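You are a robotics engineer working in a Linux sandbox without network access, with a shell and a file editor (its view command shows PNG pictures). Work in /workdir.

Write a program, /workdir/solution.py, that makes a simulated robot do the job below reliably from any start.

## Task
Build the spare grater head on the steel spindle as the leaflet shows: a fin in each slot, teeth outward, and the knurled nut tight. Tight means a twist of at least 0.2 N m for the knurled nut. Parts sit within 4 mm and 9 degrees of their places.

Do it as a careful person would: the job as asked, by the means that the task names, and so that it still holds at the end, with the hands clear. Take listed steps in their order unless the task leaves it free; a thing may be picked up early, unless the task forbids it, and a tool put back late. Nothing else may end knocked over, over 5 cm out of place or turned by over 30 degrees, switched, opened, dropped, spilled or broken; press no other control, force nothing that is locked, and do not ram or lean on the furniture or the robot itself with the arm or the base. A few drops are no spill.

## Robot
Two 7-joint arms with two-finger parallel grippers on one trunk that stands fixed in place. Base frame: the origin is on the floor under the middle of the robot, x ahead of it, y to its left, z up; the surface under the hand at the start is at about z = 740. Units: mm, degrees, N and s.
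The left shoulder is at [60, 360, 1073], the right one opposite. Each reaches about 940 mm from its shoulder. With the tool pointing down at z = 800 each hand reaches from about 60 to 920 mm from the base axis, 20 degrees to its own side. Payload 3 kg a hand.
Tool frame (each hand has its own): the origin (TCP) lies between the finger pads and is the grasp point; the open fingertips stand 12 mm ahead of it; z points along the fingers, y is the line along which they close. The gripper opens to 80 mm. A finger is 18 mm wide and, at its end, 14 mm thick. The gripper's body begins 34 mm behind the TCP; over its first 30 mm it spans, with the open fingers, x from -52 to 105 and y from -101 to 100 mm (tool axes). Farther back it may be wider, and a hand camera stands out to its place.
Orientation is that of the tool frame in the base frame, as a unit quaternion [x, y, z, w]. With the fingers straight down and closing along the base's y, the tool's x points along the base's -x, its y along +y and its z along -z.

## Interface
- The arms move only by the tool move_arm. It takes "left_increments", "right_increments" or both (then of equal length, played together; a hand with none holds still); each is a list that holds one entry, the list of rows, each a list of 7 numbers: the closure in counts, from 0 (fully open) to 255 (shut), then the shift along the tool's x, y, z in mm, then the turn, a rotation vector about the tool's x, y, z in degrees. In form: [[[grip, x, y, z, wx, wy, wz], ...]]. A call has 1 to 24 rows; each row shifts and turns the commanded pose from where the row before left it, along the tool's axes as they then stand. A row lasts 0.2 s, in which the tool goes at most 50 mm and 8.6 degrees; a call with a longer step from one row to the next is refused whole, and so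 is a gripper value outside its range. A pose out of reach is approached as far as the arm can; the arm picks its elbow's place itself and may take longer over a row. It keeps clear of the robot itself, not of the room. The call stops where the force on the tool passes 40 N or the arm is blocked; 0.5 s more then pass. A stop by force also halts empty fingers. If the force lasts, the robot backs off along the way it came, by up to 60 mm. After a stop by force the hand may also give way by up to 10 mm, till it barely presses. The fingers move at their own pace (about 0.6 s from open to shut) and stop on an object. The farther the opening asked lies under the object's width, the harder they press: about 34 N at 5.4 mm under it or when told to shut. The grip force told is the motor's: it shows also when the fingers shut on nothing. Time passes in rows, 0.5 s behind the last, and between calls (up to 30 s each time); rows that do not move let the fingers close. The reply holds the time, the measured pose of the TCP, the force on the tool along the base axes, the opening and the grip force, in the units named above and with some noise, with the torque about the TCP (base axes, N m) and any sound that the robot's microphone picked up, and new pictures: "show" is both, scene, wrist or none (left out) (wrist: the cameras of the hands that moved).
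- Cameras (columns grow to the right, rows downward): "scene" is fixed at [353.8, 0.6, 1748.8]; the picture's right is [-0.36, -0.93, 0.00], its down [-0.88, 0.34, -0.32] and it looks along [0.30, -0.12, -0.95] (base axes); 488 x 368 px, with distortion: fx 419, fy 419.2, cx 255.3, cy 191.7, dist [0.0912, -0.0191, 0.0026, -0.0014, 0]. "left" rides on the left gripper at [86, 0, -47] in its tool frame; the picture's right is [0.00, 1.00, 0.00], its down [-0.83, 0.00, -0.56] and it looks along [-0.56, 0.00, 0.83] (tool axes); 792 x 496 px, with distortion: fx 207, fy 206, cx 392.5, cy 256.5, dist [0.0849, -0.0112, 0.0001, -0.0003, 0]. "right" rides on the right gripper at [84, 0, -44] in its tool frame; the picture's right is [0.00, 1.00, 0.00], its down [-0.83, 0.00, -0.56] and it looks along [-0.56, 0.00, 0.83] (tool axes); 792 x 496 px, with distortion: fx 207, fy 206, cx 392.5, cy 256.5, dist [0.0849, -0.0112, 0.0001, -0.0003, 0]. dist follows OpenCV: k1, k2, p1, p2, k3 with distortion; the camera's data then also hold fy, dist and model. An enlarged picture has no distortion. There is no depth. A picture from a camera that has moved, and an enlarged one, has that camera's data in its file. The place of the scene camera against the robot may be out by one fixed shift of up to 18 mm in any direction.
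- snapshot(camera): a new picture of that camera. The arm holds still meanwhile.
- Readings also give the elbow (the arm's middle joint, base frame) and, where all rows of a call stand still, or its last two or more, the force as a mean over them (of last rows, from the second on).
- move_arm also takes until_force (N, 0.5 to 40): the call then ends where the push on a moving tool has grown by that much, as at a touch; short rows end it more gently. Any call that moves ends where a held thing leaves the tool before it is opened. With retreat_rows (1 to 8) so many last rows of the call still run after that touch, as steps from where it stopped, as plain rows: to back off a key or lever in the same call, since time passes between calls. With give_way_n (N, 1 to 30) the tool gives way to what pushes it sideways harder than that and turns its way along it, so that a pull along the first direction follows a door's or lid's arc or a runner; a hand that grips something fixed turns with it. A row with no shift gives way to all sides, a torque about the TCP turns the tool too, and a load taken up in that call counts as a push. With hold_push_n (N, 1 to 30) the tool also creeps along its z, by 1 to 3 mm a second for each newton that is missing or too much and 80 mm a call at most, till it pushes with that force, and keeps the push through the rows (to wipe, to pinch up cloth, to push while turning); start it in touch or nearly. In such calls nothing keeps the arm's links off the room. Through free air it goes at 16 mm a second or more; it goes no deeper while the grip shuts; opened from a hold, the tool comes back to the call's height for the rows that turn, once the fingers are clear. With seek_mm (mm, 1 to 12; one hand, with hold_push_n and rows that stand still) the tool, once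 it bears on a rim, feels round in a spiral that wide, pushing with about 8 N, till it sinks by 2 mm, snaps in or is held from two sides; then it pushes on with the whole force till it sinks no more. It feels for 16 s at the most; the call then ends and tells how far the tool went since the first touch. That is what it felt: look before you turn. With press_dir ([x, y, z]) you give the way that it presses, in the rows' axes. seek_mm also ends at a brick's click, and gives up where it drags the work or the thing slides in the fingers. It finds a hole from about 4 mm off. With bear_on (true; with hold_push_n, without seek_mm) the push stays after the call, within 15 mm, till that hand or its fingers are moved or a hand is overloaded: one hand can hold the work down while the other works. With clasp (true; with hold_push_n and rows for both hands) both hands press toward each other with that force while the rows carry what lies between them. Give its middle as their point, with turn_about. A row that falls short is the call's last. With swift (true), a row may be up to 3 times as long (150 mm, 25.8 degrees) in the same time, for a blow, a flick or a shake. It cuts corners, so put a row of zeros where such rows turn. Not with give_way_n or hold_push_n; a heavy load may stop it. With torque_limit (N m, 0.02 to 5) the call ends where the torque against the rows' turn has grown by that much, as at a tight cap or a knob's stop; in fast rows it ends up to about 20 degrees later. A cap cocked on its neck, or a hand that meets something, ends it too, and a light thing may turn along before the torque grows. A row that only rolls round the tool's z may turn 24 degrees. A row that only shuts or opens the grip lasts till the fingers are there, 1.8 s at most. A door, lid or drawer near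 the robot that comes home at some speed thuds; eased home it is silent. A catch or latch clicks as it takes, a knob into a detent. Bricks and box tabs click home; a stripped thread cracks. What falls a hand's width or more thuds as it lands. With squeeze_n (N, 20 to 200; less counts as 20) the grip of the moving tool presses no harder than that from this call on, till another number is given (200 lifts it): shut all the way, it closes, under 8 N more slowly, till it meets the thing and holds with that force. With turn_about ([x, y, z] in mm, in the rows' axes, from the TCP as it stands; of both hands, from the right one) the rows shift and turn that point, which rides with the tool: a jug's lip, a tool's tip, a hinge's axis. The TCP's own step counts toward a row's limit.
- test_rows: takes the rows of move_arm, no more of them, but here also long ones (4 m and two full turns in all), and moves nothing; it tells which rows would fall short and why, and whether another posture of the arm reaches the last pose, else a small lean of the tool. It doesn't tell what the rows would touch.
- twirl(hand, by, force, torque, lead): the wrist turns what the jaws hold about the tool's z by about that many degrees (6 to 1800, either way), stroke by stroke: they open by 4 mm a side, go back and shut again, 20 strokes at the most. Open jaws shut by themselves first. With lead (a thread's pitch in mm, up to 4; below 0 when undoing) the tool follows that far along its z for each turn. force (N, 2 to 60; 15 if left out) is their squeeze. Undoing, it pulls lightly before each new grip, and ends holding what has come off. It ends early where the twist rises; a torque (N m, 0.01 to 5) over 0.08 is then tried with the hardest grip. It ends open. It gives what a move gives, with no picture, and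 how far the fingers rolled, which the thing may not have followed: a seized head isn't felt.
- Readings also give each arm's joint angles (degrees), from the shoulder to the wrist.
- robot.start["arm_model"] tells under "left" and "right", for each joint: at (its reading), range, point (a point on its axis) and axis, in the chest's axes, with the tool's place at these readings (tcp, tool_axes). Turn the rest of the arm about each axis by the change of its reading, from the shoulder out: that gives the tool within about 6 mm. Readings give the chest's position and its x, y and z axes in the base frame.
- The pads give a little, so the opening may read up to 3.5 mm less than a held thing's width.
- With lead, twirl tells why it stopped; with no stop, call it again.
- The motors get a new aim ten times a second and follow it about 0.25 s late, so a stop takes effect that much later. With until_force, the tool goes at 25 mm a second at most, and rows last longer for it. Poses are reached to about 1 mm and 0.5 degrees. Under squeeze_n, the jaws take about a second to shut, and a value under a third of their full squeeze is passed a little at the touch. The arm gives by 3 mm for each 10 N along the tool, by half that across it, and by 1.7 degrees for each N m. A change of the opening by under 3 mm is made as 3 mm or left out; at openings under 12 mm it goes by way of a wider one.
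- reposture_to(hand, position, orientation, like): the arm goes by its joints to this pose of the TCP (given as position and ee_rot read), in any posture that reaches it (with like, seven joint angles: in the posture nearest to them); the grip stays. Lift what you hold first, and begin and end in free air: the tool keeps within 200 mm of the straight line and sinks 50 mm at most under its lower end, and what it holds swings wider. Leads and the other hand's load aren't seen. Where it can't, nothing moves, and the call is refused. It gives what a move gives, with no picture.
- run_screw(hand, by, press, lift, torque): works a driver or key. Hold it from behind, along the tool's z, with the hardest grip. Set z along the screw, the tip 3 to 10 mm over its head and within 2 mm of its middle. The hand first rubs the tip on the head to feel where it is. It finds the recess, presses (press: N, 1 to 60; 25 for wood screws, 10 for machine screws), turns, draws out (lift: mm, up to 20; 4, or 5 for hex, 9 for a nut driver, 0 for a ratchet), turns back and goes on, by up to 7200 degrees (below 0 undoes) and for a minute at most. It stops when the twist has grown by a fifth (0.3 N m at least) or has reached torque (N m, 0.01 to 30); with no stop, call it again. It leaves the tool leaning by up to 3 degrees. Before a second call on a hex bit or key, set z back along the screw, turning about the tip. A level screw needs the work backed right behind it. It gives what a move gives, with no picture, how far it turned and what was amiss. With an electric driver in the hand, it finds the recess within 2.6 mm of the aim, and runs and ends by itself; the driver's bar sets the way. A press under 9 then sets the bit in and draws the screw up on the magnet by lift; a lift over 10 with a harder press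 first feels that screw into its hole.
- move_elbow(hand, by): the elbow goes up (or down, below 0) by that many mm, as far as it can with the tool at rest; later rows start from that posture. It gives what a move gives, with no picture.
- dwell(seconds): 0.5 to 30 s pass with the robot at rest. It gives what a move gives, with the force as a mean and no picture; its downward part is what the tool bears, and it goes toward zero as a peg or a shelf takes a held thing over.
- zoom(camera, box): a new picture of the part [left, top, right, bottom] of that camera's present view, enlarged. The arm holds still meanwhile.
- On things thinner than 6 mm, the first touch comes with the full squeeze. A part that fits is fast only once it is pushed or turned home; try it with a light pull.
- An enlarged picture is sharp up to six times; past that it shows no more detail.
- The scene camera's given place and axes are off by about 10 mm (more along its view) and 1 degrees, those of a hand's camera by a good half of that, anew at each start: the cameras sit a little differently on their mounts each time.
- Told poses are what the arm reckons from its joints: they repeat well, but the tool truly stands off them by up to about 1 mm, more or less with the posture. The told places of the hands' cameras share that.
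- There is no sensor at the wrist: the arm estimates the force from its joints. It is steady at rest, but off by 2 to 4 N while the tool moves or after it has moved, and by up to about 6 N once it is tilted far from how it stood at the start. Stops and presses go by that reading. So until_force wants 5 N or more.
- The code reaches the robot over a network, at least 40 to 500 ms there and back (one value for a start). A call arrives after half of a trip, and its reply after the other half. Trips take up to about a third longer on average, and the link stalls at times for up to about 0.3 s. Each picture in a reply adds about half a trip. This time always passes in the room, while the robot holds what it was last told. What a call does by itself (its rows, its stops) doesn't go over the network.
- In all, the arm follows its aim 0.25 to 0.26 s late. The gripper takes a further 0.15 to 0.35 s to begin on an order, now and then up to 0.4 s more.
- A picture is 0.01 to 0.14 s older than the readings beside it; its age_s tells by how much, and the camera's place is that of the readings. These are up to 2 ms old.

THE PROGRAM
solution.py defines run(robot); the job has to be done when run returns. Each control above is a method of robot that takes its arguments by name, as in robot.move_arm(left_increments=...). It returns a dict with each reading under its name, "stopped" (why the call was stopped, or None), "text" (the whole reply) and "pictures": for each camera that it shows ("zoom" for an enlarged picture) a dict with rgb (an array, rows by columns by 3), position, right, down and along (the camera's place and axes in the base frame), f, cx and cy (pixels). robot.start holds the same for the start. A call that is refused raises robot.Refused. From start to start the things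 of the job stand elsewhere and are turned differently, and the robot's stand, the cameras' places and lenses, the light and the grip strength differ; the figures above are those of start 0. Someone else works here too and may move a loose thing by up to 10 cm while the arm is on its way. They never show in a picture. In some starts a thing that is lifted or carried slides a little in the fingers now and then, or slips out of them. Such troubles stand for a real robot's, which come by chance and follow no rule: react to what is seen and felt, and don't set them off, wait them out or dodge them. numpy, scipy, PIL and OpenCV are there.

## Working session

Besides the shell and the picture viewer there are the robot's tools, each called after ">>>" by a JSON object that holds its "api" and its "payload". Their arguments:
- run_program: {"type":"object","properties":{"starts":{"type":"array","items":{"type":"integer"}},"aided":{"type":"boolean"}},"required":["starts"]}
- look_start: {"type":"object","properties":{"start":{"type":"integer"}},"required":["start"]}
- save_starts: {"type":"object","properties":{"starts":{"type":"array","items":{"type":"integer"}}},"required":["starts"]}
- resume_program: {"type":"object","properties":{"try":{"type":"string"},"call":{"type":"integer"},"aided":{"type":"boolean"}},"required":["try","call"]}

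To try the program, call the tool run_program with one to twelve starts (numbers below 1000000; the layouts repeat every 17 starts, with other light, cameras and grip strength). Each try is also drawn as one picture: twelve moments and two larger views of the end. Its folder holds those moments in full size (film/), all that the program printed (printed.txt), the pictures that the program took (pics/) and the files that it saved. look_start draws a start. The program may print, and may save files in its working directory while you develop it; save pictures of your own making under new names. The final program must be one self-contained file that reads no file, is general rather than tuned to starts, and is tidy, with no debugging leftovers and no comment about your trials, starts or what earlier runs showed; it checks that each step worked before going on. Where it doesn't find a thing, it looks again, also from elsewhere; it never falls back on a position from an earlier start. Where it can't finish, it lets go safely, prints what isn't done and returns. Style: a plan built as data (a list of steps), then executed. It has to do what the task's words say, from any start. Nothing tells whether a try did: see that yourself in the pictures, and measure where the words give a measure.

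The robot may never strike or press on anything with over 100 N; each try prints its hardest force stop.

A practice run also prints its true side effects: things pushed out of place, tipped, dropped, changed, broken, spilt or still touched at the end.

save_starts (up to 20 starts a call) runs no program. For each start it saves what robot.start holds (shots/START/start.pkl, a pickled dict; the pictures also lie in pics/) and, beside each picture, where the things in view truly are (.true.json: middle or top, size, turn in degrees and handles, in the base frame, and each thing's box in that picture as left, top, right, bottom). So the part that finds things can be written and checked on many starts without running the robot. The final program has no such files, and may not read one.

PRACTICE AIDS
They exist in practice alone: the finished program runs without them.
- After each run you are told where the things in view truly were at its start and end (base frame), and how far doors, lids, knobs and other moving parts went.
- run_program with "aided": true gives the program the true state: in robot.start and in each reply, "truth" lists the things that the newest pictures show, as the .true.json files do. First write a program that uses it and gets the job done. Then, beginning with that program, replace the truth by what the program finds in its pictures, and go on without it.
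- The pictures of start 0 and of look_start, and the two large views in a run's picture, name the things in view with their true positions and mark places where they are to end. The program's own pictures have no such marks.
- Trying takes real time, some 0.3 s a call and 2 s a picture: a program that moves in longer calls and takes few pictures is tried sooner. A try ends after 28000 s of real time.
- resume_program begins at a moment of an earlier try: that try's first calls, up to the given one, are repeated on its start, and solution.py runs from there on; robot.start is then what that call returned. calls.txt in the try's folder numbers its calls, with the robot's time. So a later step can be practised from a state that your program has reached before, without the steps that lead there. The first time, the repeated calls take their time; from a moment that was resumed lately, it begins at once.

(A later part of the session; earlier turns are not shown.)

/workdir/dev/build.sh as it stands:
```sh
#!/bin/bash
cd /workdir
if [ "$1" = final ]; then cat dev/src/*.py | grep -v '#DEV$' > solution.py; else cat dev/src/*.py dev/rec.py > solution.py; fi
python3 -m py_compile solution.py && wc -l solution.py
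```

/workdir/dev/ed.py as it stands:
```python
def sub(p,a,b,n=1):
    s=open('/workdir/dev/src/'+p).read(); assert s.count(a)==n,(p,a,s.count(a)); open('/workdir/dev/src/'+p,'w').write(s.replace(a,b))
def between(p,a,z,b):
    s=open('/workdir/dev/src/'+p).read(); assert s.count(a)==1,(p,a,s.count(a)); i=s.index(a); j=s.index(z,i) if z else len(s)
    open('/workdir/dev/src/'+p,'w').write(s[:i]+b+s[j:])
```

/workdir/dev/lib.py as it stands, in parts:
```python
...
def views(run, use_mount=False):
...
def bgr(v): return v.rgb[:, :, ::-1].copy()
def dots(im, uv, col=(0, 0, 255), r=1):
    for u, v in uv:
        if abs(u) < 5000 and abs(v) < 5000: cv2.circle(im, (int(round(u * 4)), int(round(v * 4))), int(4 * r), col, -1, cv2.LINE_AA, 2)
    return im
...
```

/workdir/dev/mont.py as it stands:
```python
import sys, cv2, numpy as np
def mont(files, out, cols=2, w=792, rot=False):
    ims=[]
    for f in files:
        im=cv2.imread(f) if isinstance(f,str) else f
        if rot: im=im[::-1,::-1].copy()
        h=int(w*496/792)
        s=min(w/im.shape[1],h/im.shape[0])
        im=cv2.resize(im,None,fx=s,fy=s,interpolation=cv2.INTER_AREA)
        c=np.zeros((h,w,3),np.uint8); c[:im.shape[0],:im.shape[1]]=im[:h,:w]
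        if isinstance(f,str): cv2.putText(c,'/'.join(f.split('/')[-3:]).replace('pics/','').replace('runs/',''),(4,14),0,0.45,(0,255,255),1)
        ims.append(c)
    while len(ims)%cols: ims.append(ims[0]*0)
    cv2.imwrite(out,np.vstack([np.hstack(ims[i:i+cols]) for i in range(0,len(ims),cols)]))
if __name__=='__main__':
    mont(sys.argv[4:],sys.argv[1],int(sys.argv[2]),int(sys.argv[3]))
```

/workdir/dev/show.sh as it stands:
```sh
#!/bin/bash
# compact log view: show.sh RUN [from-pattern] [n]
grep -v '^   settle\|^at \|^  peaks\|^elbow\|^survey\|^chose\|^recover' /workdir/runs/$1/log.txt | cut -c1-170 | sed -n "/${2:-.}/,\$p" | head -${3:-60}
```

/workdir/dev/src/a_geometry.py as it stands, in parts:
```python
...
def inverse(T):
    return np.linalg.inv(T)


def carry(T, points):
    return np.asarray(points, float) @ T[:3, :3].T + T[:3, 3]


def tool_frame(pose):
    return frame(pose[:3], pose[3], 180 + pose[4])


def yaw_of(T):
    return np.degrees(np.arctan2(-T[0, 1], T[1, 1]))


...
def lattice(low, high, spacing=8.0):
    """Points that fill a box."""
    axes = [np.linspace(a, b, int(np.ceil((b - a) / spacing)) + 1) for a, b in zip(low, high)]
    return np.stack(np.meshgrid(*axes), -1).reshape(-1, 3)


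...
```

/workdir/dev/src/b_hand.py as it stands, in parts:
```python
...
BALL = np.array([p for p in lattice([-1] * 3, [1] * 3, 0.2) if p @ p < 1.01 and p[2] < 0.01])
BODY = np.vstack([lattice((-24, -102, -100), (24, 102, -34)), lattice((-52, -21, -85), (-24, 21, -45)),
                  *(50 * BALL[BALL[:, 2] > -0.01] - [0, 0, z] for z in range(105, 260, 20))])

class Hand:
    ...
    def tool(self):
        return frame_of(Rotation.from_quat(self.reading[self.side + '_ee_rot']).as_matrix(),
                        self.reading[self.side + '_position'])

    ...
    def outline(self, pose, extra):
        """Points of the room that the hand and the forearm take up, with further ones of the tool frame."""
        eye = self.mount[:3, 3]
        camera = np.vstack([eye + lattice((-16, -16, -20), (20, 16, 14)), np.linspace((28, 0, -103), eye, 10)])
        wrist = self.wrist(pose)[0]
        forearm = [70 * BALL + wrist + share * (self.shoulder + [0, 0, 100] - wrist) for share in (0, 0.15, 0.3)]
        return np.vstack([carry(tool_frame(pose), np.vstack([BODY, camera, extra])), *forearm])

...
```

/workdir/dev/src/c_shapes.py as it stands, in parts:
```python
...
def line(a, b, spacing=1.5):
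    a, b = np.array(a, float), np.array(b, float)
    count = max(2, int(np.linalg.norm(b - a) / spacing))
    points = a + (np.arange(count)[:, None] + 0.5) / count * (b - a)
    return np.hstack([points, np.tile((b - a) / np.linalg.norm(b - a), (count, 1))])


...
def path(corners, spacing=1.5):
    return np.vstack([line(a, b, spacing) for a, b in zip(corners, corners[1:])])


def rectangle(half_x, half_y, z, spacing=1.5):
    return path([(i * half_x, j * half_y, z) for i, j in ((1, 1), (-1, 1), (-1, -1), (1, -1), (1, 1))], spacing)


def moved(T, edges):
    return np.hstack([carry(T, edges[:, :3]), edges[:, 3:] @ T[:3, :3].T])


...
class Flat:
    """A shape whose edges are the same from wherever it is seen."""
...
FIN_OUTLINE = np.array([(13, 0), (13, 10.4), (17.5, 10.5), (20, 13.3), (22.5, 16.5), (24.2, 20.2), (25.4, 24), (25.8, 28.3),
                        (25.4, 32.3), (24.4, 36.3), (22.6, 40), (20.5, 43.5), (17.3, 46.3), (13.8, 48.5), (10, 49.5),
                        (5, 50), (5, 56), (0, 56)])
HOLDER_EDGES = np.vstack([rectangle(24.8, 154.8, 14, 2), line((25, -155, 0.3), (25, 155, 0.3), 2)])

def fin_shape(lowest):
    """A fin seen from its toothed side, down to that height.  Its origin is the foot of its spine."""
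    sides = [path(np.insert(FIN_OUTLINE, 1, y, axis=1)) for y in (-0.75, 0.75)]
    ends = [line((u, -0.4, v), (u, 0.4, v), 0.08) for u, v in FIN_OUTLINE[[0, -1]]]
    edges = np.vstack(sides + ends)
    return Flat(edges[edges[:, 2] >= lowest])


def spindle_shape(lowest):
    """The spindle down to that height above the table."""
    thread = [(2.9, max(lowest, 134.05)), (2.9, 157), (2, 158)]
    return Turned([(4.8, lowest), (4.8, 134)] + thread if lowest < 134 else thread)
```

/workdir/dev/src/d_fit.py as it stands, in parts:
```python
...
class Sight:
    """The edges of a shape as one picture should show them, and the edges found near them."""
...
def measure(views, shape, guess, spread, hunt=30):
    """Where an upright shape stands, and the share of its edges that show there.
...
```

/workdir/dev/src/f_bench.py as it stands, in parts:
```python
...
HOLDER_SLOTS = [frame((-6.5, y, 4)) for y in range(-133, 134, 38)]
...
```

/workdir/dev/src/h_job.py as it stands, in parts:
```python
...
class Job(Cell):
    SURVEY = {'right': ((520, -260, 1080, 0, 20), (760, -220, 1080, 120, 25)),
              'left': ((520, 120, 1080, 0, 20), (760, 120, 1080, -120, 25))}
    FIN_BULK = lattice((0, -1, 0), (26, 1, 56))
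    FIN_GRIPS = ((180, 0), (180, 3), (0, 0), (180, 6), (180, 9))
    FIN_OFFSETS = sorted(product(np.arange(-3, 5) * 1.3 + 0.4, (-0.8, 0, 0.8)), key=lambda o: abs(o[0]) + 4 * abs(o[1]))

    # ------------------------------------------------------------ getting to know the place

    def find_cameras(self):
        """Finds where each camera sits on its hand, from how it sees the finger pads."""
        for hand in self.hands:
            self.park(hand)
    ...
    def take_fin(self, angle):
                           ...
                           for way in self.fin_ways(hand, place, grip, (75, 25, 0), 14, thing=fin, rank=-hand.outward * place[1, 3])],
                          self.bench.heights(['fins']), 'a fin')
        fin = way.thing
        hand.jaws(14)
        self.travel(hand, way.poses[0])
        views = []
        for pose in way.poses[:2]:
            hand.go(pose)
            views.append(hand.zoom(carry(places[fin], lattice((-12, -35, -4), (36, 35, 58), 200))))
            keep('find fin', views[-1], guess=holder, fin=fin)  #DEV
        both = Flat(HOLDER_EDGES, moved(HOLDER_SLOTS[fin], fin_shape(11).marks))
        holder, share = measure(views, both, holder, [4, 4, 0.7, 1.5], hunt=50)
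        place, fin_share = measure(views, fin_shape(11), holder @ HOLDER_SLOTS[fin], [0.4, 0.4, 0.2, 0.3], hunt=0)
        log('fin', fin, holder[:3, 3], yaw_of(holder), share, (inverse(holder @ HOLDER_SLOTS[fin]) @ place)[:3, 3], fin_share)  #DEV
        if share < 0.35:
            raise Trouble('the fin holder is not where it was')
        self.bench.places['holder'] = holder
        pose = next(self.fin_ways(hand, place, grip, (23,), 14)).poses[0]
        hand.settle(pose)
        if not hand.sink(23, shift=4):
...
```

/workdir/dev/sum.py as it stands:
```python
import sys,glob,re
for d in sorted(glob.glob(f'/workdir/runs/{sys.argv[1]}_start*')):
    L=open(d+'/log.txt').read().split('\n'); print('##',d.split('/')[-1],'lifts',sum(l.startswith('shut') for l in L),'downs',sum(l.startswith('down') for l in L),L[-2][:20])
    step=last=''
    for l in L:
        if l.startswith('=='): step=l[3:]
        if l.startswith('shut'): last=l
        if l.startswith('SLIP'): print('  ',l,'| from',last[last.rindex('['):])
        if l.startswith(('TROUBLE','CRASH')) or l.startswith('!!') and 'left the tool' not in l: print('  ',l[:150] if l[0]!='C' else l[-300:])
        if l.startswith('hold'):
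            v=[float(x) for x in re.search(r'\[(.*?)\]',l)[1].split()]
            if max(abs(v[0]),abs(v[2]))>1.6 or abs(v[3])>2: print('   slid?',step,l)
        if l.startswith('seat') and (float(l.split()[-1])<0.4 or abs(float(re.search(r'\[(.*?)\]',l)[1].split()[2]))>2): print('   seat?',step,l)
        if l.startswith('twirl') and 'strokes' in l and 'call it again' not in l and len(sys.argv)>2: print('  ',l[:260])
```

View /workdir/tmp/m.png

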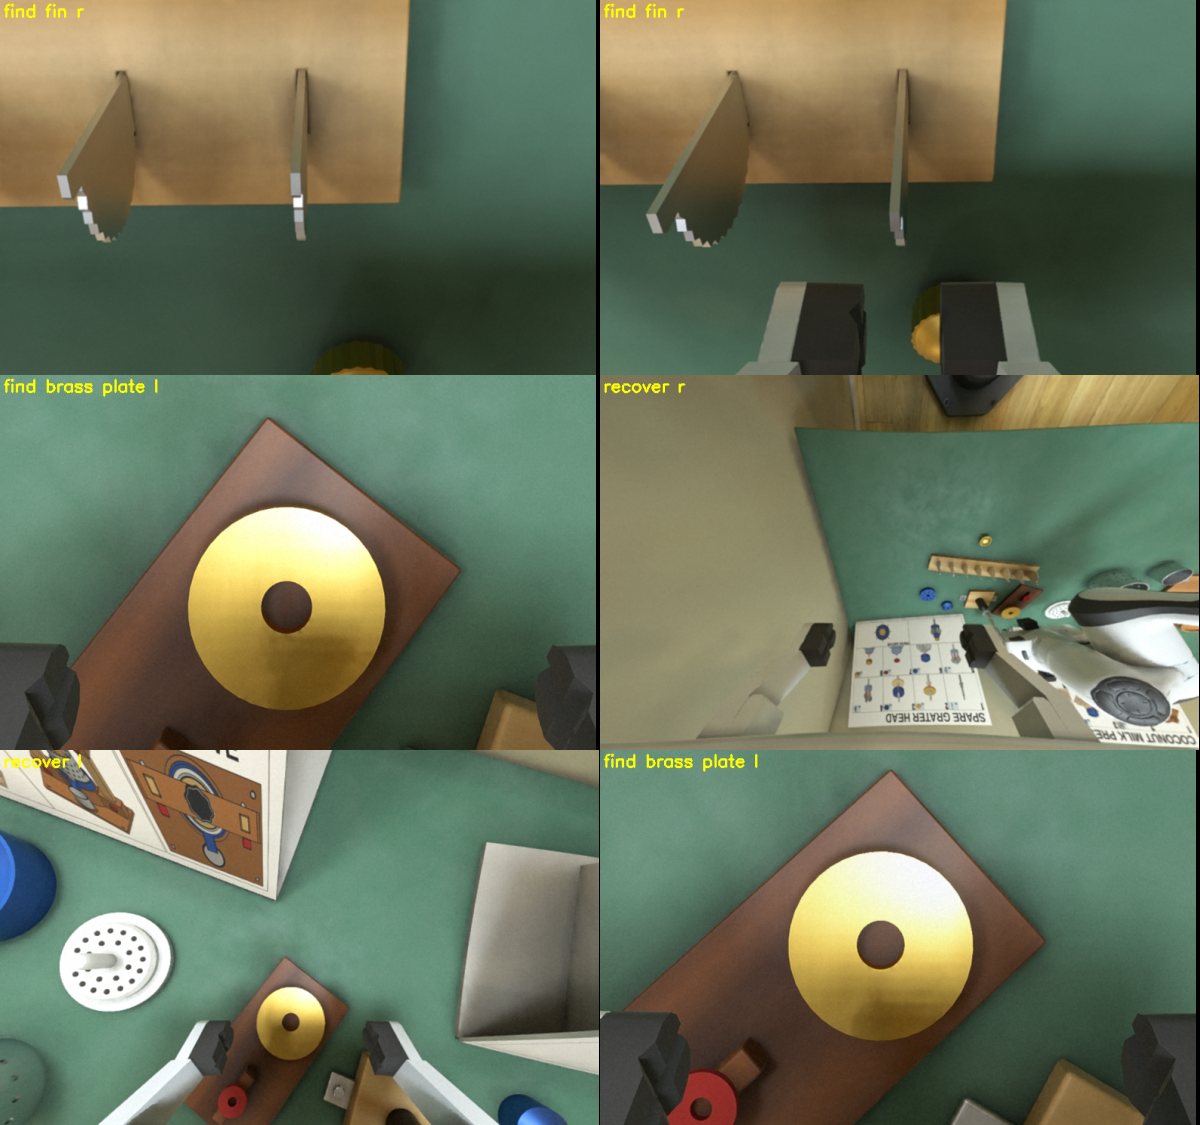

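```bash
cd /workdir; ls runs/023_start16/film runs/023_start16/pics | head -30; grep -E "^!!|^chose the brass|^found|^   settle|^stand" runs/023_start16/log.txt | cut -c1-420; python3 - <<'E'
import sys; sys.path.insert(0,'dev')
from lib import *
V,H,T=views('runs/023_start16',True)
vs=[v for v in V if v.tag=='recover']
a=bgr(vs[0])[280:460,380:700]; b=bgr(vs[2])[280:460,380:700] 
cv2.imwrite('tmp/m.png',np.vstack([cv2.resize(x,None,fx=3,fy=3,interpolation=cv2.INTER_CUBIC) for x in (a,b)]))
E
```

```text
runs/023_start16/film:
00_0s.png
01_19s.png
02_37s.png
03_58s.png
04_76s.png
05_94s.png
06_107s.png
07_126s.png
08_148s.png
09_180s.png
10_212s.png
11_251s.png

runs/023_start16/pics:
000_left.json
000_left.png
000_right.json
000_right.png
000_scene.json
000_scene.png
004_zoom.json
004_zoom.png
007_zoom.json
007_zoom.png
009_zoom.json
009_zoom.png
012_zoom.json
012_zoom.png
015_left.json
stand right [  0.02  -0.66   0.34  -0.41  -0.02  -0.02 785.47 -46.13 739.82  -0.08] 0.86 4
stand left [ -0.37   0.52  -0.34   0.37   0.17  -0.15 785.13 -44.38 740.3    0.23] 0.87 4
chose the brass plate left [ 843.11   68.95  765.77 -160.     38.  ] clear 6 of 13 strain 0.96
!! call 81 stopped in row 2 (left hand): the force on the tool passed its limit at 44 N (the readings are from after the stop); the commanded pose is now the measured one {} 001, 1.0]] / stops so far: 1, the hardest at 44 N / stopped in row 2 (left hand): the force on the tool passed its limit at 44 N (the readings are from after the stop); the commanded pose is now the measured one
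chose the brass plate left [ 835.33   64.46  766.07 -150.     38.  ] clear 10 of 15 strain 0.97
found brass plate [830.09  70.97 759.16] 0.00 0.88
   settle [-3.67 -4.76 -4.18]
   settle [-2.27 -3.06 -1.68]
   settle [-0.87 -2.56 -0.28]
   settle [-1.07 -2.16  0.22]
chose the brass plate left [ 837.21   68.7   766.07 -155.     38.  ] clear 6 of 15 strain 0.96
!! call 169 stopped in row 2 (left hand): the force on the tool passed its limit at 40 N (the readings are from after the stop); the commanded pose is now the measured one {} 0.0, 1.0]] / stops so far: 2, the hardest at 44 N / stopped in row 2 (left hand): the force on the tool passed its limit at 40 N (the readings are from after the stop); the commanded pose is now the measured one
```

View /workdir/tmp/m.png

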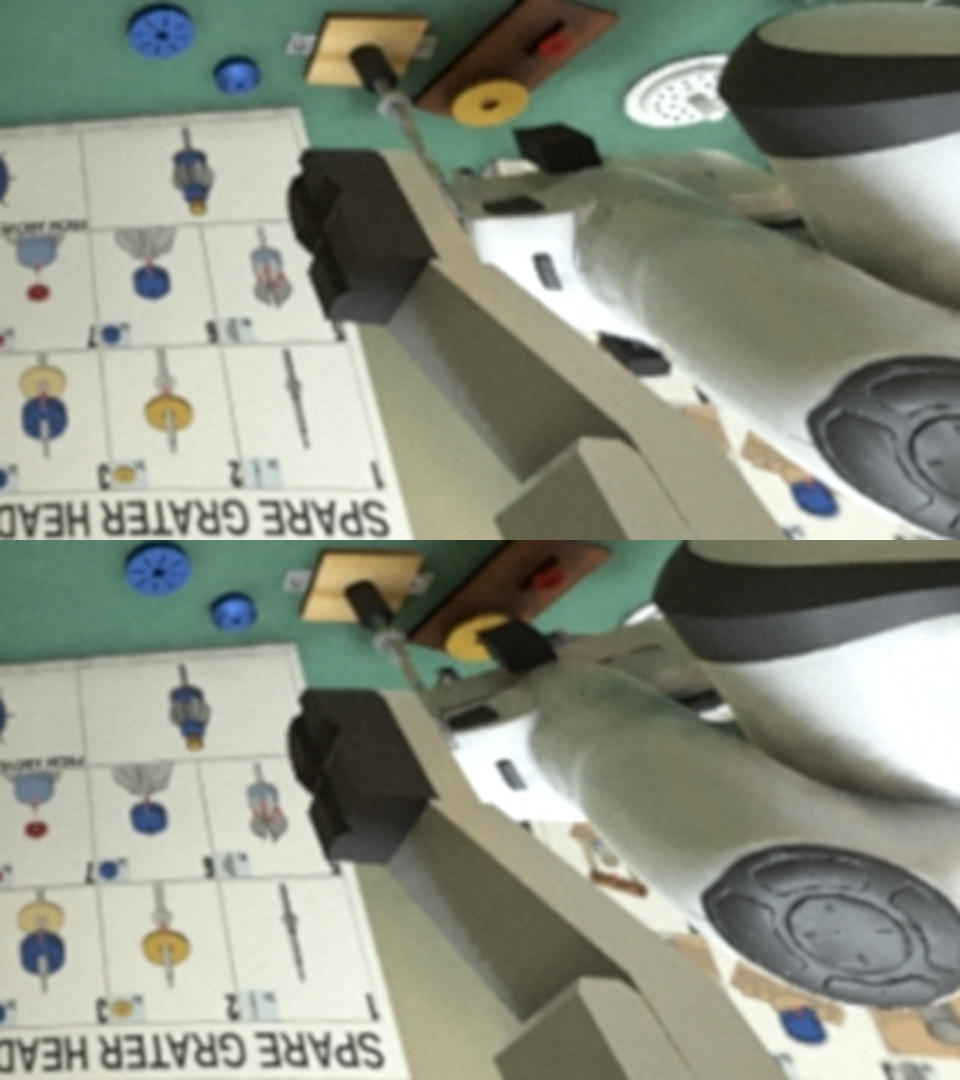

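```bash
cd /workdir; grep "^recover left" runs/023_start16/log.txt; python3 - <<'E'
import sys; sys.path.insert(0,'dev')
from lib import *
for p in ([843.6,68.7,821.9,-159.8,37.8],[835.3+3,64.5+5,796,-150,38],[837.2,68.7,805,-155,38]):
    T=tool_frame(np.array(p,float)); print(p,carry(inverse(T),[785,-45,899]))
E
ls runs; grep -l "BODY\|hand model" dev/t*.py
```

```text
recover left [ 843.6    68.7   821.9  -159.81   37.81] 71.90 False
recover left [ 828.8    69.7   789.4  -147.28   32.88] 71.90 False
[843.6, 68.7, 821.9, -159.8, 37.8] [ -27.22   86.47 -118.69]
[838.3, 69.5, 796, -150, 38] [ -18.07   72.51 -144.83]
[837.2, 68.7, 805, -155, 38] [ -17.27   80.99 -132.78]
002_start0
003_start0
004_start0
005_start0
006_start0
007_start0
008_start0
009_start1
010_start1
011_start1
012_start0
012_start9
013_start0
013_start1
013_start10
013_start11
013_start12
013_start2
013_start3
013_start4
013_start5
013_start6
013_start7
013_start8
014_start1
015_start0
015_start1
016_start1
017_start0
017_start13
017_start9
018_start0
018_start13
018_start7
018_start9
019_start16
019_start7
020_start16
021_start16
022_start12
022_start13
022_start14
022_start15
022_start16
022_start3
023_start16
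023_start3
```

```bash
cd /workdir; python3 - <<'E'
import sys; sys.path.insert(0,'dev')
from lib import *
V,H,T=views('runs/023_start16',True)
vs=[v for v in V if v.tag=='survey']
print([(v.hand.side,np.round(v.tool[:3,3]),round(yaw_of(v.tool))) for v in vs[:4]])
ims=[bgr(v) for v in vs[:4]]
mont(ims,'tmp/m.png',2,790)
E
```

```text
[('left', array([ 520.,  121., 1081.]), 0), ('left', array([ 760.,  121., 1079.]), -120), ('right', array([ 519., -261., 1081.]), 0), ('right', array([ 761., -220., 1080.]), 120)]
```

View /workdir/tmp/m.png

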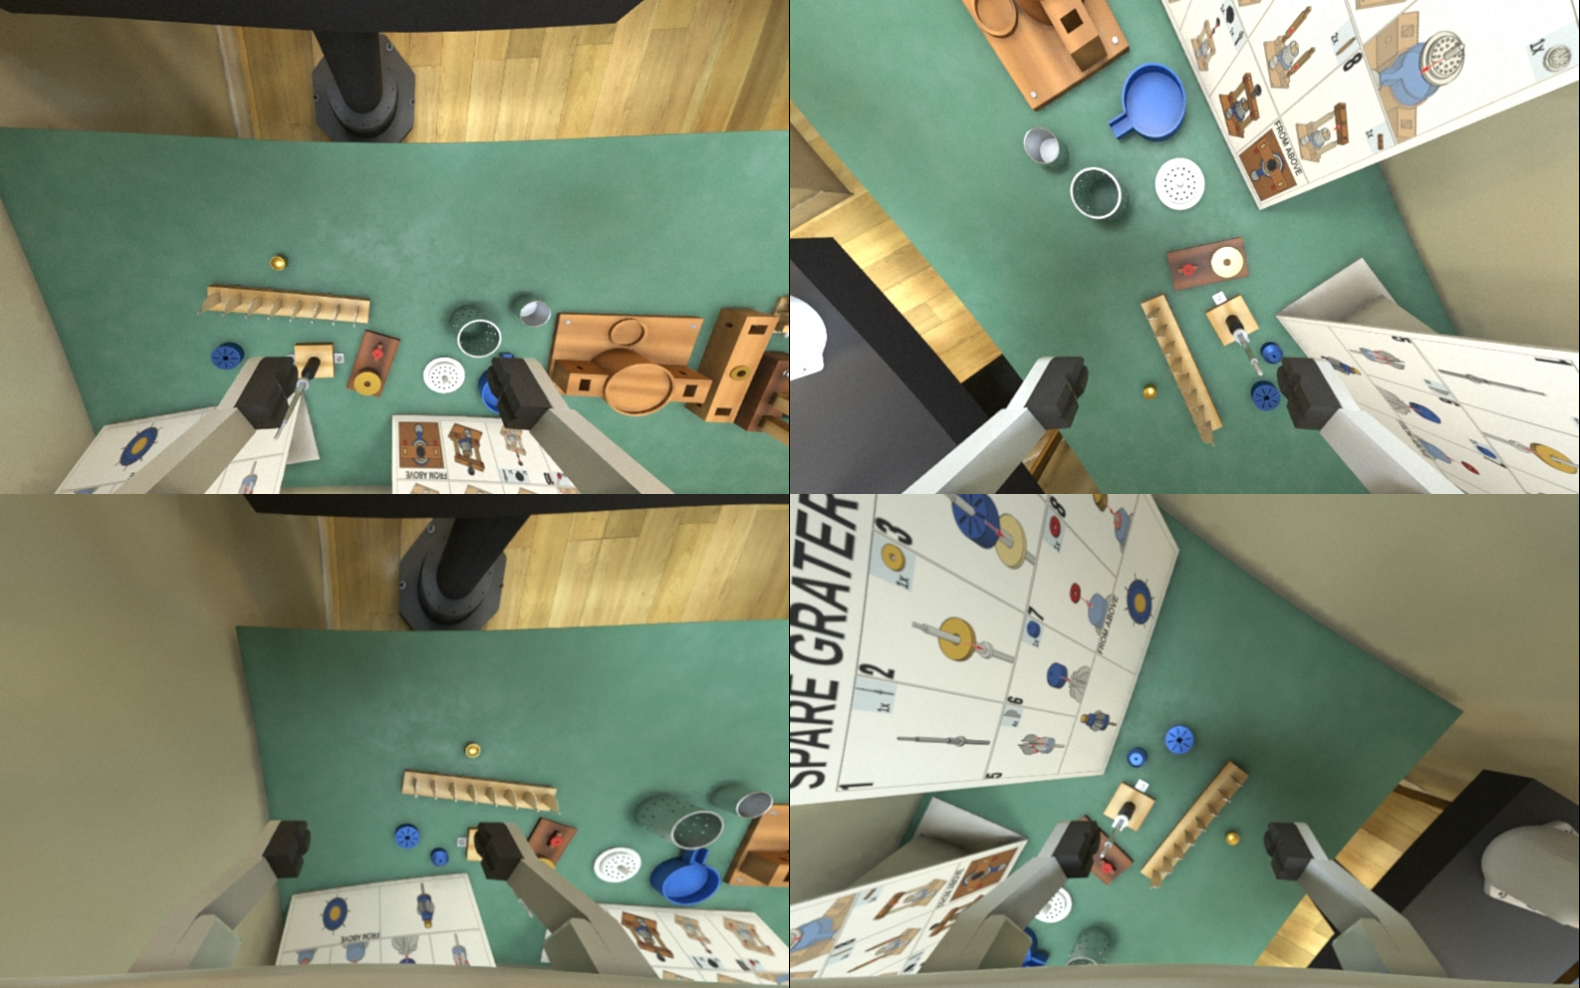

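```bash
cd /workdir; python3 - <<'E'
import cv2,numpy as np,glob
ims=[cv2.imread(f) for f in ['shots/0/pics/000_scene.png' if glob.glob('shots/0/pics/000_scene.png') else 'start0/pics/000_scene.png','runs/023_start16/film/01_19s.png']]
print([i.shape for i in ims])
ims=[cv2.resize(i,None,fx=760/i.shape[1],fy=760/i.shape[1],interpolation=cv2.INTER_CUBIC) for i in ims]
h=min(i.shape[0] for i in ims)
cv2.imwrite('tmp/m.png',np.hstack([i[:h] for i in ims]))
E
```

```text
[(368, 488, 3), (400, 640, 3)]
```

View /workdir/tmp/m.png

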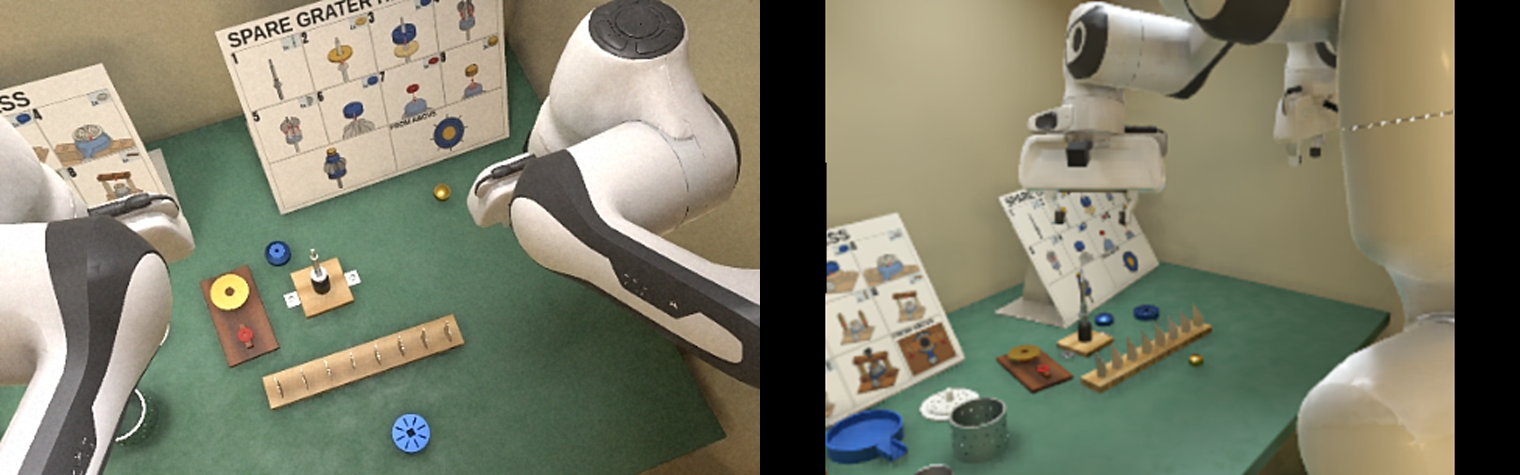

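```bash
cd /workdir/dev; python3 - <<'E'
from ed import *
sub('b_hand.py',"""                  *(50 * BALL""","""                  lattice((-30, 0, -155), (30, 96, -100)), lattice((-16, -102, -118), (16, 0, -100)),
                  *(50 * BALL""")
sub('b_hand.py',"np.vstack([BODY, camera, extra])","np.vstack([BODY * [1, self.outward, 1], camera, extra])")
between('c_shapes.py','HOLDER_EDGES =','def spindle_shape','''

class Fin:
    """The edges of a fin down to that height.  Its origin is the foot of its spine, and its teeth point along x."""

    def __init__(self, lowest):
        rim = np.vstack([FIN_OUTLINE, (0, 0), FIN_OUTLINE[0]])
        sides = [path(np.insert(rim, 1, y, axis=1)) for y in (-0.75, 0.75)]
        ends = [line((u, -0.4, v), (u, 0.4, v), 0.08) for u, v in FIN_OUTLINE[[0, -1]]]
        edges = np.vstack(sides + ends)
        self.marks = edges[edges[:, 2] >= lowest]

    def edges(self, eye):
        sight, (x, y, _), along = eye - self.marks[:, :3], self.marks[:, :3].T, self.marks[:, 3:]
        rim_shows = sight[:, 0] * along[:, 2] - sight[:, 2] * along[:, 0] >= 0
        return self.marks[rim_shows | (y * eye[1] > 3)]


class Holder:
    """The fin holder with a fin in one of its slots."""

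    def __init__(self, slot):
        self.slot = slot

    def edges(self, eye):
        near = 25 * np.sign(eye[0])
        return np.vstack([rectangle(24.8, 154.8, 14, 2), line((near, -155, 0.3), (near, 155, 0.3), 2),
                          moved(self.slot, Fin(11).edges(carry(inverse(self.slot), eye)))])


''')
sub('h_job.py',"""        both = Flat(HOLDER_EDGES, moved(HOLDER_SLOTS[fin], fin_shape(11).marks))
        holder, share = measure(views, both, holder,""","""        holder, share = measure(views, Holder(HOLDER_SLOTS[fin]), holder,""")
sub('h_job.py',"fin_shape(11)","Fin(11)",2)
E
cd ..; cat > dev/t19.py <<'E'
from lib import *
ims=[]
for run in sys.argv[1:]:
    V,H,T=views('runs/'+run,True); o=run
    vs=[v for v in V if v.tag=='find fin']
    for i in range(0,len(vs),2):
        vv=vs[i:i+2]; holder=vv[0].rec['guess']; fin=vv[0].rec['fin']
        holder,share=measure(vv,Holder(HOLDER_SLOTS[fin]),holder,[4,4,0.7,1.5],hunt=50)
        place,fs=measure(vv,Fin(11),holder@HOLDER_SLOTS[fin],[0.4,0.4,0.2,0.3],hunt=0)
        t=min((t for t in vv[1].rec['truth'] if t['name']=='toothed fin'),key=lambda t:np.linalg.norm(t['centre']-place[:3,3]))
        o+=' | %.2f %.2f %s'%(share,fs,np.round(carry(inverse(place),t['centre'])[:2]-[13,0],1))
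        if i==0:
            for v in vv: ims.append(dots(bgr(v),Sight(v,Holder(HOLDER_SLOTS[fin]),inverse(v.camera)@holder).pixels))
    print(o)
mont(ims[:4],'tmp/m.png',2,700)
E
export OMP_NUM_THREADS=1; python3 dev/t19.py 023_start3 022_start3 022_start12 022_start13 022_start16
```

```text
023_start3 | 0.78 0.83 [-1.2  1.9] | 0.48 0.47 [-1.7  0.3] | 0.82 0.82 [-1.1  1.9]
022_start3 | 0.86 0.86 [-1.   0.8] | 0.89 0.97 [0.7 0.1] | 0.90 0.77 [-0.8  0.6] | 0.86 0.84 [-0.8  0.5]
022_start12 | 0.90 0.96 [-0.3 -1.3] | 0.94 0.86 [ 0.6 -0.2] | 0.95 0.85 [ 0.2 -1.1] | 0.82 0.88 [ 0.2 -1.6] | 0.94 0.96 [ 0.7 -1.6] | 0.92 0.89 [ 0.3 -1.6] | 0.89 0.81 [ 0.6 -0.7] | 0.89 0.96 [ 0.4 -0.9]
022_start13 | 0.93 0.91 [-0.6 -0.1] | 0.89 0.90 [-0.8 -0.3] | 0.92 0.93 [-0.5  0.1] | 0.91 0.90 [-0.4 -0.1] | 0.87 0.91 [-0.4  0.2] | 0.94 0.91 [-0.4  0.3] | 0.92 0.90 [-0.5 -0.1] | 0.91 0.91 [-0.6  0.1]
022_start16 | 0.90 0.91 [ 0.1 -1.1] | 0.86 0.87 [ 0.5 -1. ] | 0.79 0.84 [ 0.8 -0.7] | 0.84 0.88 [ 0.2 -1. ] | 0.90 0.91 [ 0.5 -1.2] | 0.90 1.00 [ 0.5 -0.9] | 0.87 0.99 [ 0.5 -0.8] | 0.90 0.92 [ 0.2 -0.3]
```

View /workdir/tmp/m.png

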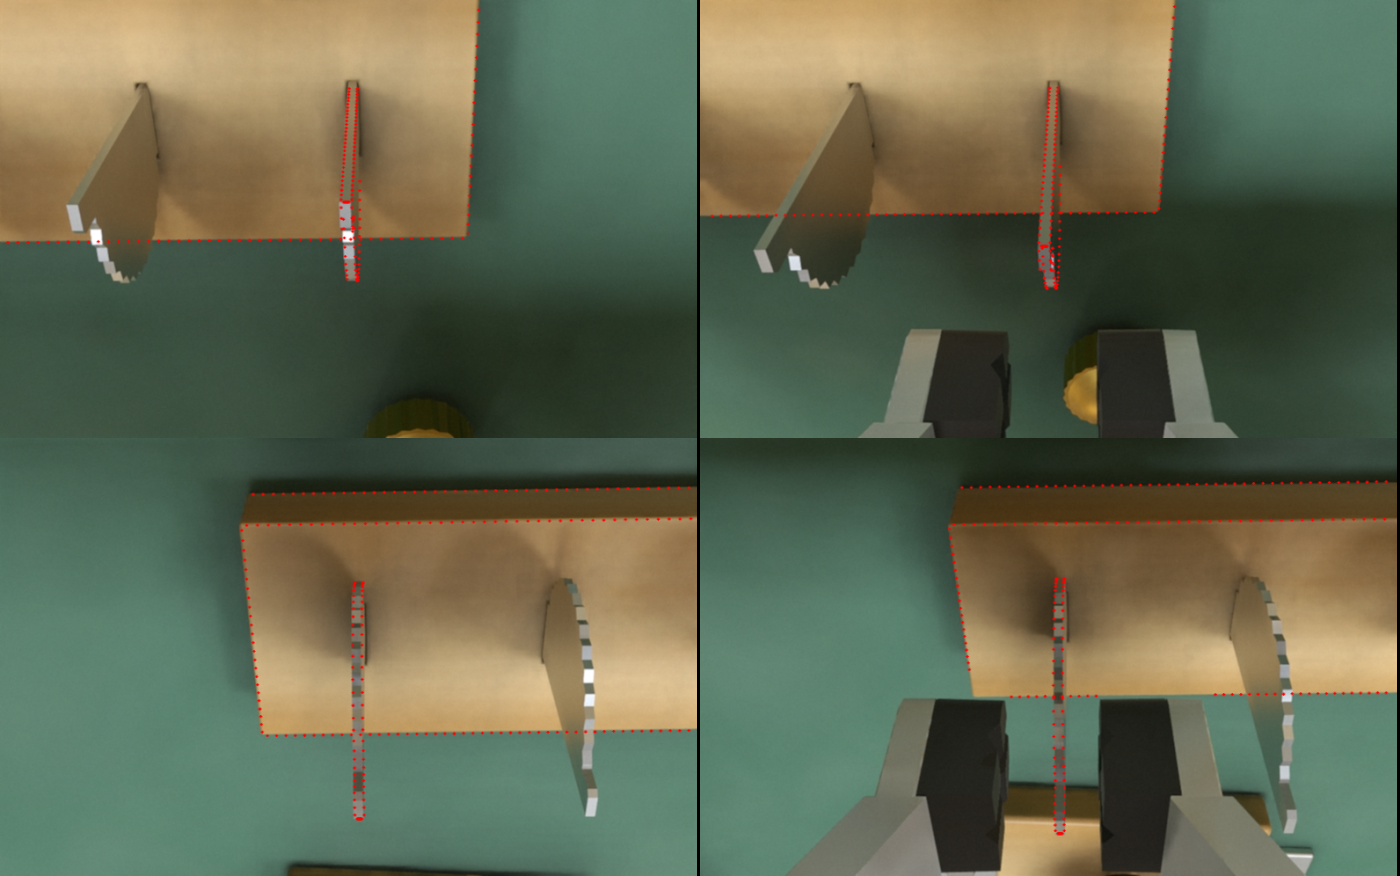

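```bash
cd /workdir; sed -i 's/lattice((-12, -35, -4), (36, 35, 58), 200)/lattice((-22, -35, -4), (36, 35, 58), 200)/' dev/src/h_job.py; dev/build.sh; sed -i 's/FIN_GRIPS = ((180, 0), (180, 3), (0, 0),/FIN_GRIPS = ((0, 0), (180, 0), (180, 3),/' solution.py
```

```text
1406 solution.py
```

>>> {"api": "run_program", "payload": {"starts": [3,16], "aided": true}}

```text
start 3: the program ran to its end; ended at 637 s after 514 calls; force stops 0; side effects: none; picture: runs/024_start3/film.png
truly, at the start (base frame, mm): brass back plate middle [803.0, 87.0, 760.0], turned 1.0 degrees; slotted hub middle [719.0, -345.0, 747.0], turned 164.0 degrees; toothed fin middle [587.0, 144.0, 772.0], turned -175.0 degrees; toothed fin middle [591.0, 106.0, 772.0], turned -175.0 degrees; toothed fin middle [594.0, 68.0, 772.0], turned -175.0 degrees; toothed fin middle [597.0, 30.0, 772.0], turned -175.0 degrees; toothed fin middle [600.0, -7.0, 772.0], turned -175.0 degrees; toothed fin middle [603.0, -45.0, 772.0], turned -175.0 degrees; toothed fin middle [606.0, -83.0, 772.0], turned -175.0 degrees; toothed fin middle [609.0, -121.0, 772.0], turned -175.0 degrees; nose cap middle [761.0, -260.0, 749.0], turned 164.0 degrees; fibre washer middle [728.0, 85.0, 759.0], turned 1.0 degrees; knurled nut middle [529.0, -141.0, 750.0], turned -130.0 degrees; perforated sleeve middle [645.0, 235.0, 769.0], turned 0.0 degrees; steel cup middle [605.0, 345.0, 757.0], turned 0.0 degrees; fin holder middle [605.0, 12.0, 747.0], turned -85.0 degrees
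truly, at the end (base frame, mm): brass back plate middle [735.0, -96.0, 810.0], turned -16.0 degrees; slotted hub middle [735.0, -95.0, 819.0], turned 179.0 degrees; toothed fin middle [718.0, -79.0, 844.0], turned 134.0 degrees; toothed fin middle [751.0, -78.0, 844.0], turned 44.0 degrees; toothed fin middle [735.0, -118.0, 844.0], turned -90.0 degrees; toothed fin middle [712.0, -93.0, 844.0], turned 178.0 degrees; toothed fin middle [734.0, -72.0, 844.0], turned 89.0 degrees; toothed fin middle [758.0, -97.0, 844.0], turned -1.0 degrees; toothed fin middle [605.0, -80.0, 772.0], turned -175.0 degrees; toothed fin middle [719.0, -111.0, 844.0], turned -136.0 degrees; nose cap middle [761.0, -260.0, 749.0], turned 164.0 degrees; fibre washer middle [728.0, 85.0, 759.0], turned 1.0 degrees; knurled nut middle [529.0, -141.0, 750.0], turned -130.0 degrees; steel spindle middle [735.0, -95.0, 825.0], turned -90.0 degrees; head leaflet middle [914.0, -214.0, 873.0], turned -92.0 degrees; steel cup middle [605.0, 345.0, 757.0], turned 0.0 degrees
Could not put a fin in the slot at 315 degrees: there is no clear way to a fin.
Could not put a fin in the slot at 315 degrees: there is no clear way to a fin.
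Could not put a fin in the slot at 315 degrees: there is no clear way to a fin.
Not done: put a fin in the slot at 315 degrees; put on the nose cap; put on the red washer; screw the knurled nut tight; take the hands away

start 16: the program ran to its end; ended at 669 s after 504 calls; force stops 0; side effects: none; picture: runs/024_start16/film.png
truly, at the start (base frame, mm): brass back plate middle [831.0, 70.0, 760.0], turned -18.0 degrees; slotted hub middle [767.0, -222.0, 747.0], turned 175.0 degrees; toothed fin middle [658.0, 53.0, 772.0], turned 174.0 degrees; toothed fin middle [654.0, 15.0, 772.0], turned 174.0 degrees; toothed fin middle [650.0, -22.0, 772.0], turned 174.0 degrees; toothed fin middle [646.0, -60.0, 772.0], turned 174.0 degrees; toothed fin middle [642.0, -98.0, 772.0], turned 174.0 degrees; toothed fin middle [637.0, -136.0, 772.0], turned 174.0 degrees; toothed fin middle [633.0, -173.0, 772.0], turned 174.0 degrees; toothed fin middle [629.0, -211.0, 772.0], turned 174.0 degrees; nose cap middle [822.0, -146.0, 749.0], turned 66.0 degrees; fibre washer middle [760.0, 93.0, 759.0], turned -18.0 degrees; knurled nut middle [562.0, -97.0, 750.0], turned 38.0 degrees; perforated sleeve middle [695.0, 285.0, 769.0], turned 0.0 degrees; steel spindle middle [785.0, -45.0, 825.0], turned -90.0 degrees; fin holder middle [650.0, -80.0, 747.0], turned -96.0 degrees
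truly, at the end (base frame, mm): brass back plate middle [785.0, -45.0, 810.0], turned -4.0 degrees; slotted hub middle [785.0, -45.0, 819.0], turned 180.0 degrees; toothed fin middle [768.0, -61.0, 844.0], turned -135.0 degrees; toothed fin middle [768.0, -30.0, 844.0], turned 135.0 degrees; toothed fin middle [650.0, -23.0, 772.0], turned 174.0 degrees; toothed fin middle [801.0, -28.0, 845.0], turned 45.0 degrees; toothed fin middle [786.0, -68.0, 844.0], turned -90.0 degrees; toothed fin middle [762.0, -43.0, 844.0], turned 179.0 degrees; toothed fin middle [787.0, -22.0, 844.0], turned 89.0 degrees; toothed fin middle [809.0, -44.0, 844.0], turned 0.0 degrees; nose cap middle [822.0, -146.0, 749.0], turned 66.0 degrees; fibre washer middle [760.0, 93.0, 759.0], turned -18.0 degrees; knurled nut middle [562.0, -97.0, 750.0], turned 38.0 degrees; steel spindle middle [785.0, -45.0, 825.0], turned -90.0 degrees; head leaflet middle [992.0, -272.0, 873.0], turned -81.0 degrees; fin holder middle [650.0, -81.0, 747.0], turned -96.0 degrees
Could not put a fin in the slot at 315 degrees: there is no clear way to a fin.
Could not put a fin in the slot at 315 degrees: there is no clear way to a fin.
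Could not put a fin in the slot at 315 degrees: there is no clear way to a fin.
Not done: put a fin in the slot at 315 degrees; put on the nose cap; put on the red washer; screw the knurled nut tight; take the hands away
```

```bash
cd /workdir; python3 dev/sum.py 024; dev/show.sh 024_start3 "slot at 0" 50 | grep -E "^down|^hub|^seat|^fin"
```

```text
## 024_start16 lifts 9 downs 10 cpu 40.87
   seat? put a fin in the slot at 90 degrees seat fin [ 0.16 -0.68 -2.47] 0.89
   seat? put a fin in the slot at 180 degrees seat fin [-0.15  2.43 -0.35] 0.32
   seat? put a fin in the slot at 270 degrees seat fin [-0.06 -1.99 -0.16] 0.20
   seat? put a fin in the slot at 45 degrees seat fin [ 0.04 -1.83 -0.32] 0.37
   TROUBLE put a fin in the slot at 315 degrees: there is no clear way to a fin.
   TROUBLE put a fin in the slot at 315 degrees: there is no clear way to a fin.
   TROUBLE put a fin in the slot at 315 degrees: there is no clear way to a fin.
## 024_start3 lifts 9 downs 9 cpu 42.12
   slid? put on the slotted hub hold [ 2.14 -0.03 -0.67 -0.84  0.22] 0.84 55.40
   seat? put a fin in the slot at 0 degrees seat fin [0.24 1.56 2.74] 0.37
   seat? put a fin in the slot at 90 degrees seat fin [0.03 2.77 1.27] 0.35
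   seat? put a fin in the slot at 180 degrees seat fin [-0.08  2.51 -0.31] 0.31
   seat? put a fin in the slot at 45 degrees seat fin [0.18 1.18 2.47] 0.32
   seat? put a fin in the slot at 135 degrees seat fin [-0.07  2.37 -1.59] 0.26
   TROUBLE put a fin in the slot at 315 degrees: there is no clear way to a fin.
   TROUBLE put a fin in the slot at 315 degrees: there is no clear way to a fin.
   TROUBLE put a fin in the slot at 315 degrees: there is no clear way to a fin.
fin 5 [603.48  13.06 741.25] -175.15 0.65 [ 0.09 -0.7   0.01] 0.85
hub 0 [-0.06 -1.52  0.23] [734.66 -93.95 813.33] 0.07 0.65
down (np.float64(0.4), 0) [1.03 0.06 0.15] False [0.4, 0.1, 2.0]
seat fin [0.24 1.56 2.74] 0.37
fin 4 [603.34  14.44 741.32] -175.17 0.94 [ 0.08 -0.    0.07] 0.90
hub 90 [ 0.75 -0.64 -0.34] [735.3  -93.2  812.99] 0.16 0.68
down (np.float64(0.4), 0) [ 0.66 -0.63  0.94] False [-0.1, -1.2, 2.2]
seat fin [0.03 2.77 1.27] 0.35
fin 3 [603.61  14.98 741.19] -175.13 0.94 [ 0.2  -0.01  0.01] 0.90
hub 180 [ 1.21 -0.57  0.17] [734.09 -92.63 813.16] -0.20 0.65
down (np.float64(0.4), 0) [0.43 0.13 0.53] False [-1.2, -0.5, 1.5]
seat fin [-0.08  2.51 -0.31] 0.31
fin 2 [603.64  16.22 741.4 ] -175.13 0.79 [0.13 0.02 0.03] 0.38
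hub 270 [ 0.98 -0.38  0.07] [733.71 -93.6  813.23] -0.55 0.51
down (np.float64(0.4), 0) [1.21 0.68 0.39] False [-1.0, -2.2, 2.5]
seat fin [-0.03  1.97 -0.09] 0.45
fin 1 [603.74  17.45 741.62] -175.09 0.90 [0.06 0.01 0.08] 0.85
hub 45 [ 0.73 -0.86  0.15] [734.83 -93.71 813.38] -0.96 0.42
down (np.float64(0.4), 0) [ 0.56 -0.01  1.17] False [-0.9, -1.2, 3.4]
seat fin [0.18 1.18 2.47] 0.32
fin 0 [603.71  18.42 741.52] -175.13 0.88 [ 0.13 -0.01  0.08] 0.72
hub 135 [ 1.21 -0.2  -0.21] [734.14 -92.7  813.17] -1.08 0.46
down (np.float64(0.4), 0) [ 0.44 -0.38  0.6 ] False [0.1, -0.7, 3.1]
seat fin [-0.07  2.37 -1.59] 0.26
fin 7 [602.6   17.78 740.79] -175.10 0.90 [-0.1   0.01  0.03] 0.84
hub 225 [0.56 1.08 0.31] [734.48 -93.87 813.49] -1.26 0.36
down (np.float64(0.4), 0) [ 0.26  0.48 -0.28] False [-0.4, -0.9, 0.4]
seat fin [0.1  0.46 0.3 ] 0.92
```

```bash
cd /workdir; grep -n "def take_fin" -A32 dev/src/h_job.py; grep -hE "^pads|^stand" runs/024_start3/log.txt runs/024_start16/log.txt runs/022_start1[2345]/log.txt
```

```text
303:    def take_fin(self, angle):
304-        ways = [way for hand in self.hands for rank, grip in enumerate(self.FIN_GRIPS)
305-                for way in self.fin_ways(hand, self.slot(angle), grip, (50, 0), 8, rank=rank + (hand.side == 'left') / 2, thing=grip)]
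306-        way = self.choose(ways, self.bench.heights(['spindle']), 'the slot')
307-        hand, grip = way.hand, way.thing
308-        holder = self.bench.place_of('holder')
309-        places = {fin: holder @ HOLDER_SLOTS[fin] for fin in self.bench.fins}
310-        way = self.choose([way for fin, place in places.items()
311-                           for way in self.fin_ways(hand, place, grip, (75, 25, 0), 14, thing=fin, rank=-hand.outward * place[1, 3])],
312-                          self.bench.heights(['fins']), 'a fin')
313-        fin = way.thing
314-        hand.jaws(14)
315-        self.travel(hand, way.poses[0])
316-        views = []
317-        for pose in way.poses[:2]:
318-            hand.go(pose)
319-            views.append(hand.zoom(carry(places[fin], lattice((-22, -35, -4), (36, 35, 58), 200))))
320-            keep('find fin', views[-1], guess=holder, fin=fin)  #DEV
321-        holder, share = measure(views, Holder(HOLDER_SLOTS[fin]), holder, [4, 4, 0.7, 1.5], hunt=50)
322-        place, fin_share = measure(views, Fin(11), holder @ HOLDER_SLOTS[fin], [0.4, 0.4, 0.2, 0.3], hunt=0)
323-        log('fin', fin, holder[:3, 3], yaw_of(holder), share, (inverse(holder @ HOLDER_SLOTS[fin]) @ place)[:3, 3], fin_share)  #DEV
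324-        if share < 0.35:
325-            raise Trouble('the fin holder is not where it was')
326-        self.bench.places['holder'] = holder
327-        pose = next(self.fin_ways(hand, place, grip, (23,), 14)).poses[0]
328-        hand.settle(pose)
329-        if not hand.sink(23, shift=4):
330-            raise Trouble('the fingers met something on their way to a fin')
331-        self.shut_on(hand, Hold.of(fin, hand.measured_pose, place, self.FIN_BULK), 1.5, 0.9)
332-        hand.rise(14, shift=5)
333-        return hand
334-
335-    def insert_fin(self, angle):
pads right [ 2.56  7.54 -7.48 -0.03 -0.12  0.05] 0.99
pads left [ 2.54  4.92  5.08  0.1   0.05 -0.45] 0.97
stand right [ -0.07   0.24  -0.12   0.15   0.04  -0.02 734.05 -93.85 739.5    0.21] 0.86 4
stand left [  0.3    0.15  -0.15   0.13  -0.13   0.12 734.55 -95.53 739.9   -0.05] 0.85 4
pads right [-0.98  0.05 -4.04 -0.24 -0.04 -0.44] 1.00
pads left [-2.01 -5.63  8.15  0.49  0.09 -0.2 ] 1.00
stand right [ -0.1   -0.68   0.35  -0.42   0.04  -0.06 785.32 -46.01 739.66  -0.01] 0.85 4
stand left [ -0.36   0.56  -0.38   0.4    0.17  -0.14 785.12 -44.51 740.59   0.25] 0.86 4
pads right [ 2.17  1.42 -1.92  0.15 -0.06  0.37] 0.95
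pads left [-3.23 -3.9   7.23  0.04 -0.35  0.02] 1.00
stand right [  0.57   0.49  -0.19   0.3   -0.29   0.15 635.47 -97.22 739.97  -0.38] 0.86 4
stand left [  0.26  -0.39   0.23  -0.27  -0.13   0.07 635.73 -94.24 740.39   0.1 ] 0.84 4
pads right [-3.78  1.37 -5.96  0.08  0.06  0.19] 1.00
pads left [ 7.53  0.21  7.49  0.11  0.07 -0.2 ] 1.00
stand right [   0.17    0.79   -0.33    0.46   -0.1     0.01  634.98 -144.38  739.32    0.06] 0.86 4
stand left [  -0.25    0.04   -0.06    0.04    0.13   -0.08  634.65 -144.32  739.68    0.22] 0.86 2
pads right [-3.54 -0.04 -6.09 -0.07 -0.07  0.05] 1.00
pads left [ 2.24  0.79 -5.86  0.2   0.41  0.32] 1.00
stand right [ -0.05  -0.18   0.1   -0.11   0.02  -0.03 684.65 -44.81 739.43   0.09] 0.85 4
stand left [ -0.14   0.18  -0.1    0.11   0.07  -0.04 684.41 -45.31 740.29   0.06] 0.86 4
pads right [ 0.53 -1.41 -1.33  0.19  0.23  0.03] 0.99
pads left [ 0.71  8.61  1.58 -0.06  0.1   0.03] 0.98
stand right [ -0.03   0.43  -0.26   0.28   0.01  -0.03 685.18 -45.19 739.85  -0.09] 0.87 4
stand left [  0.3   -0.71   0.28  -0.45  -0.16   0.08 684.67 -45.51 739.42  -0.1 ] 0.86 4
```

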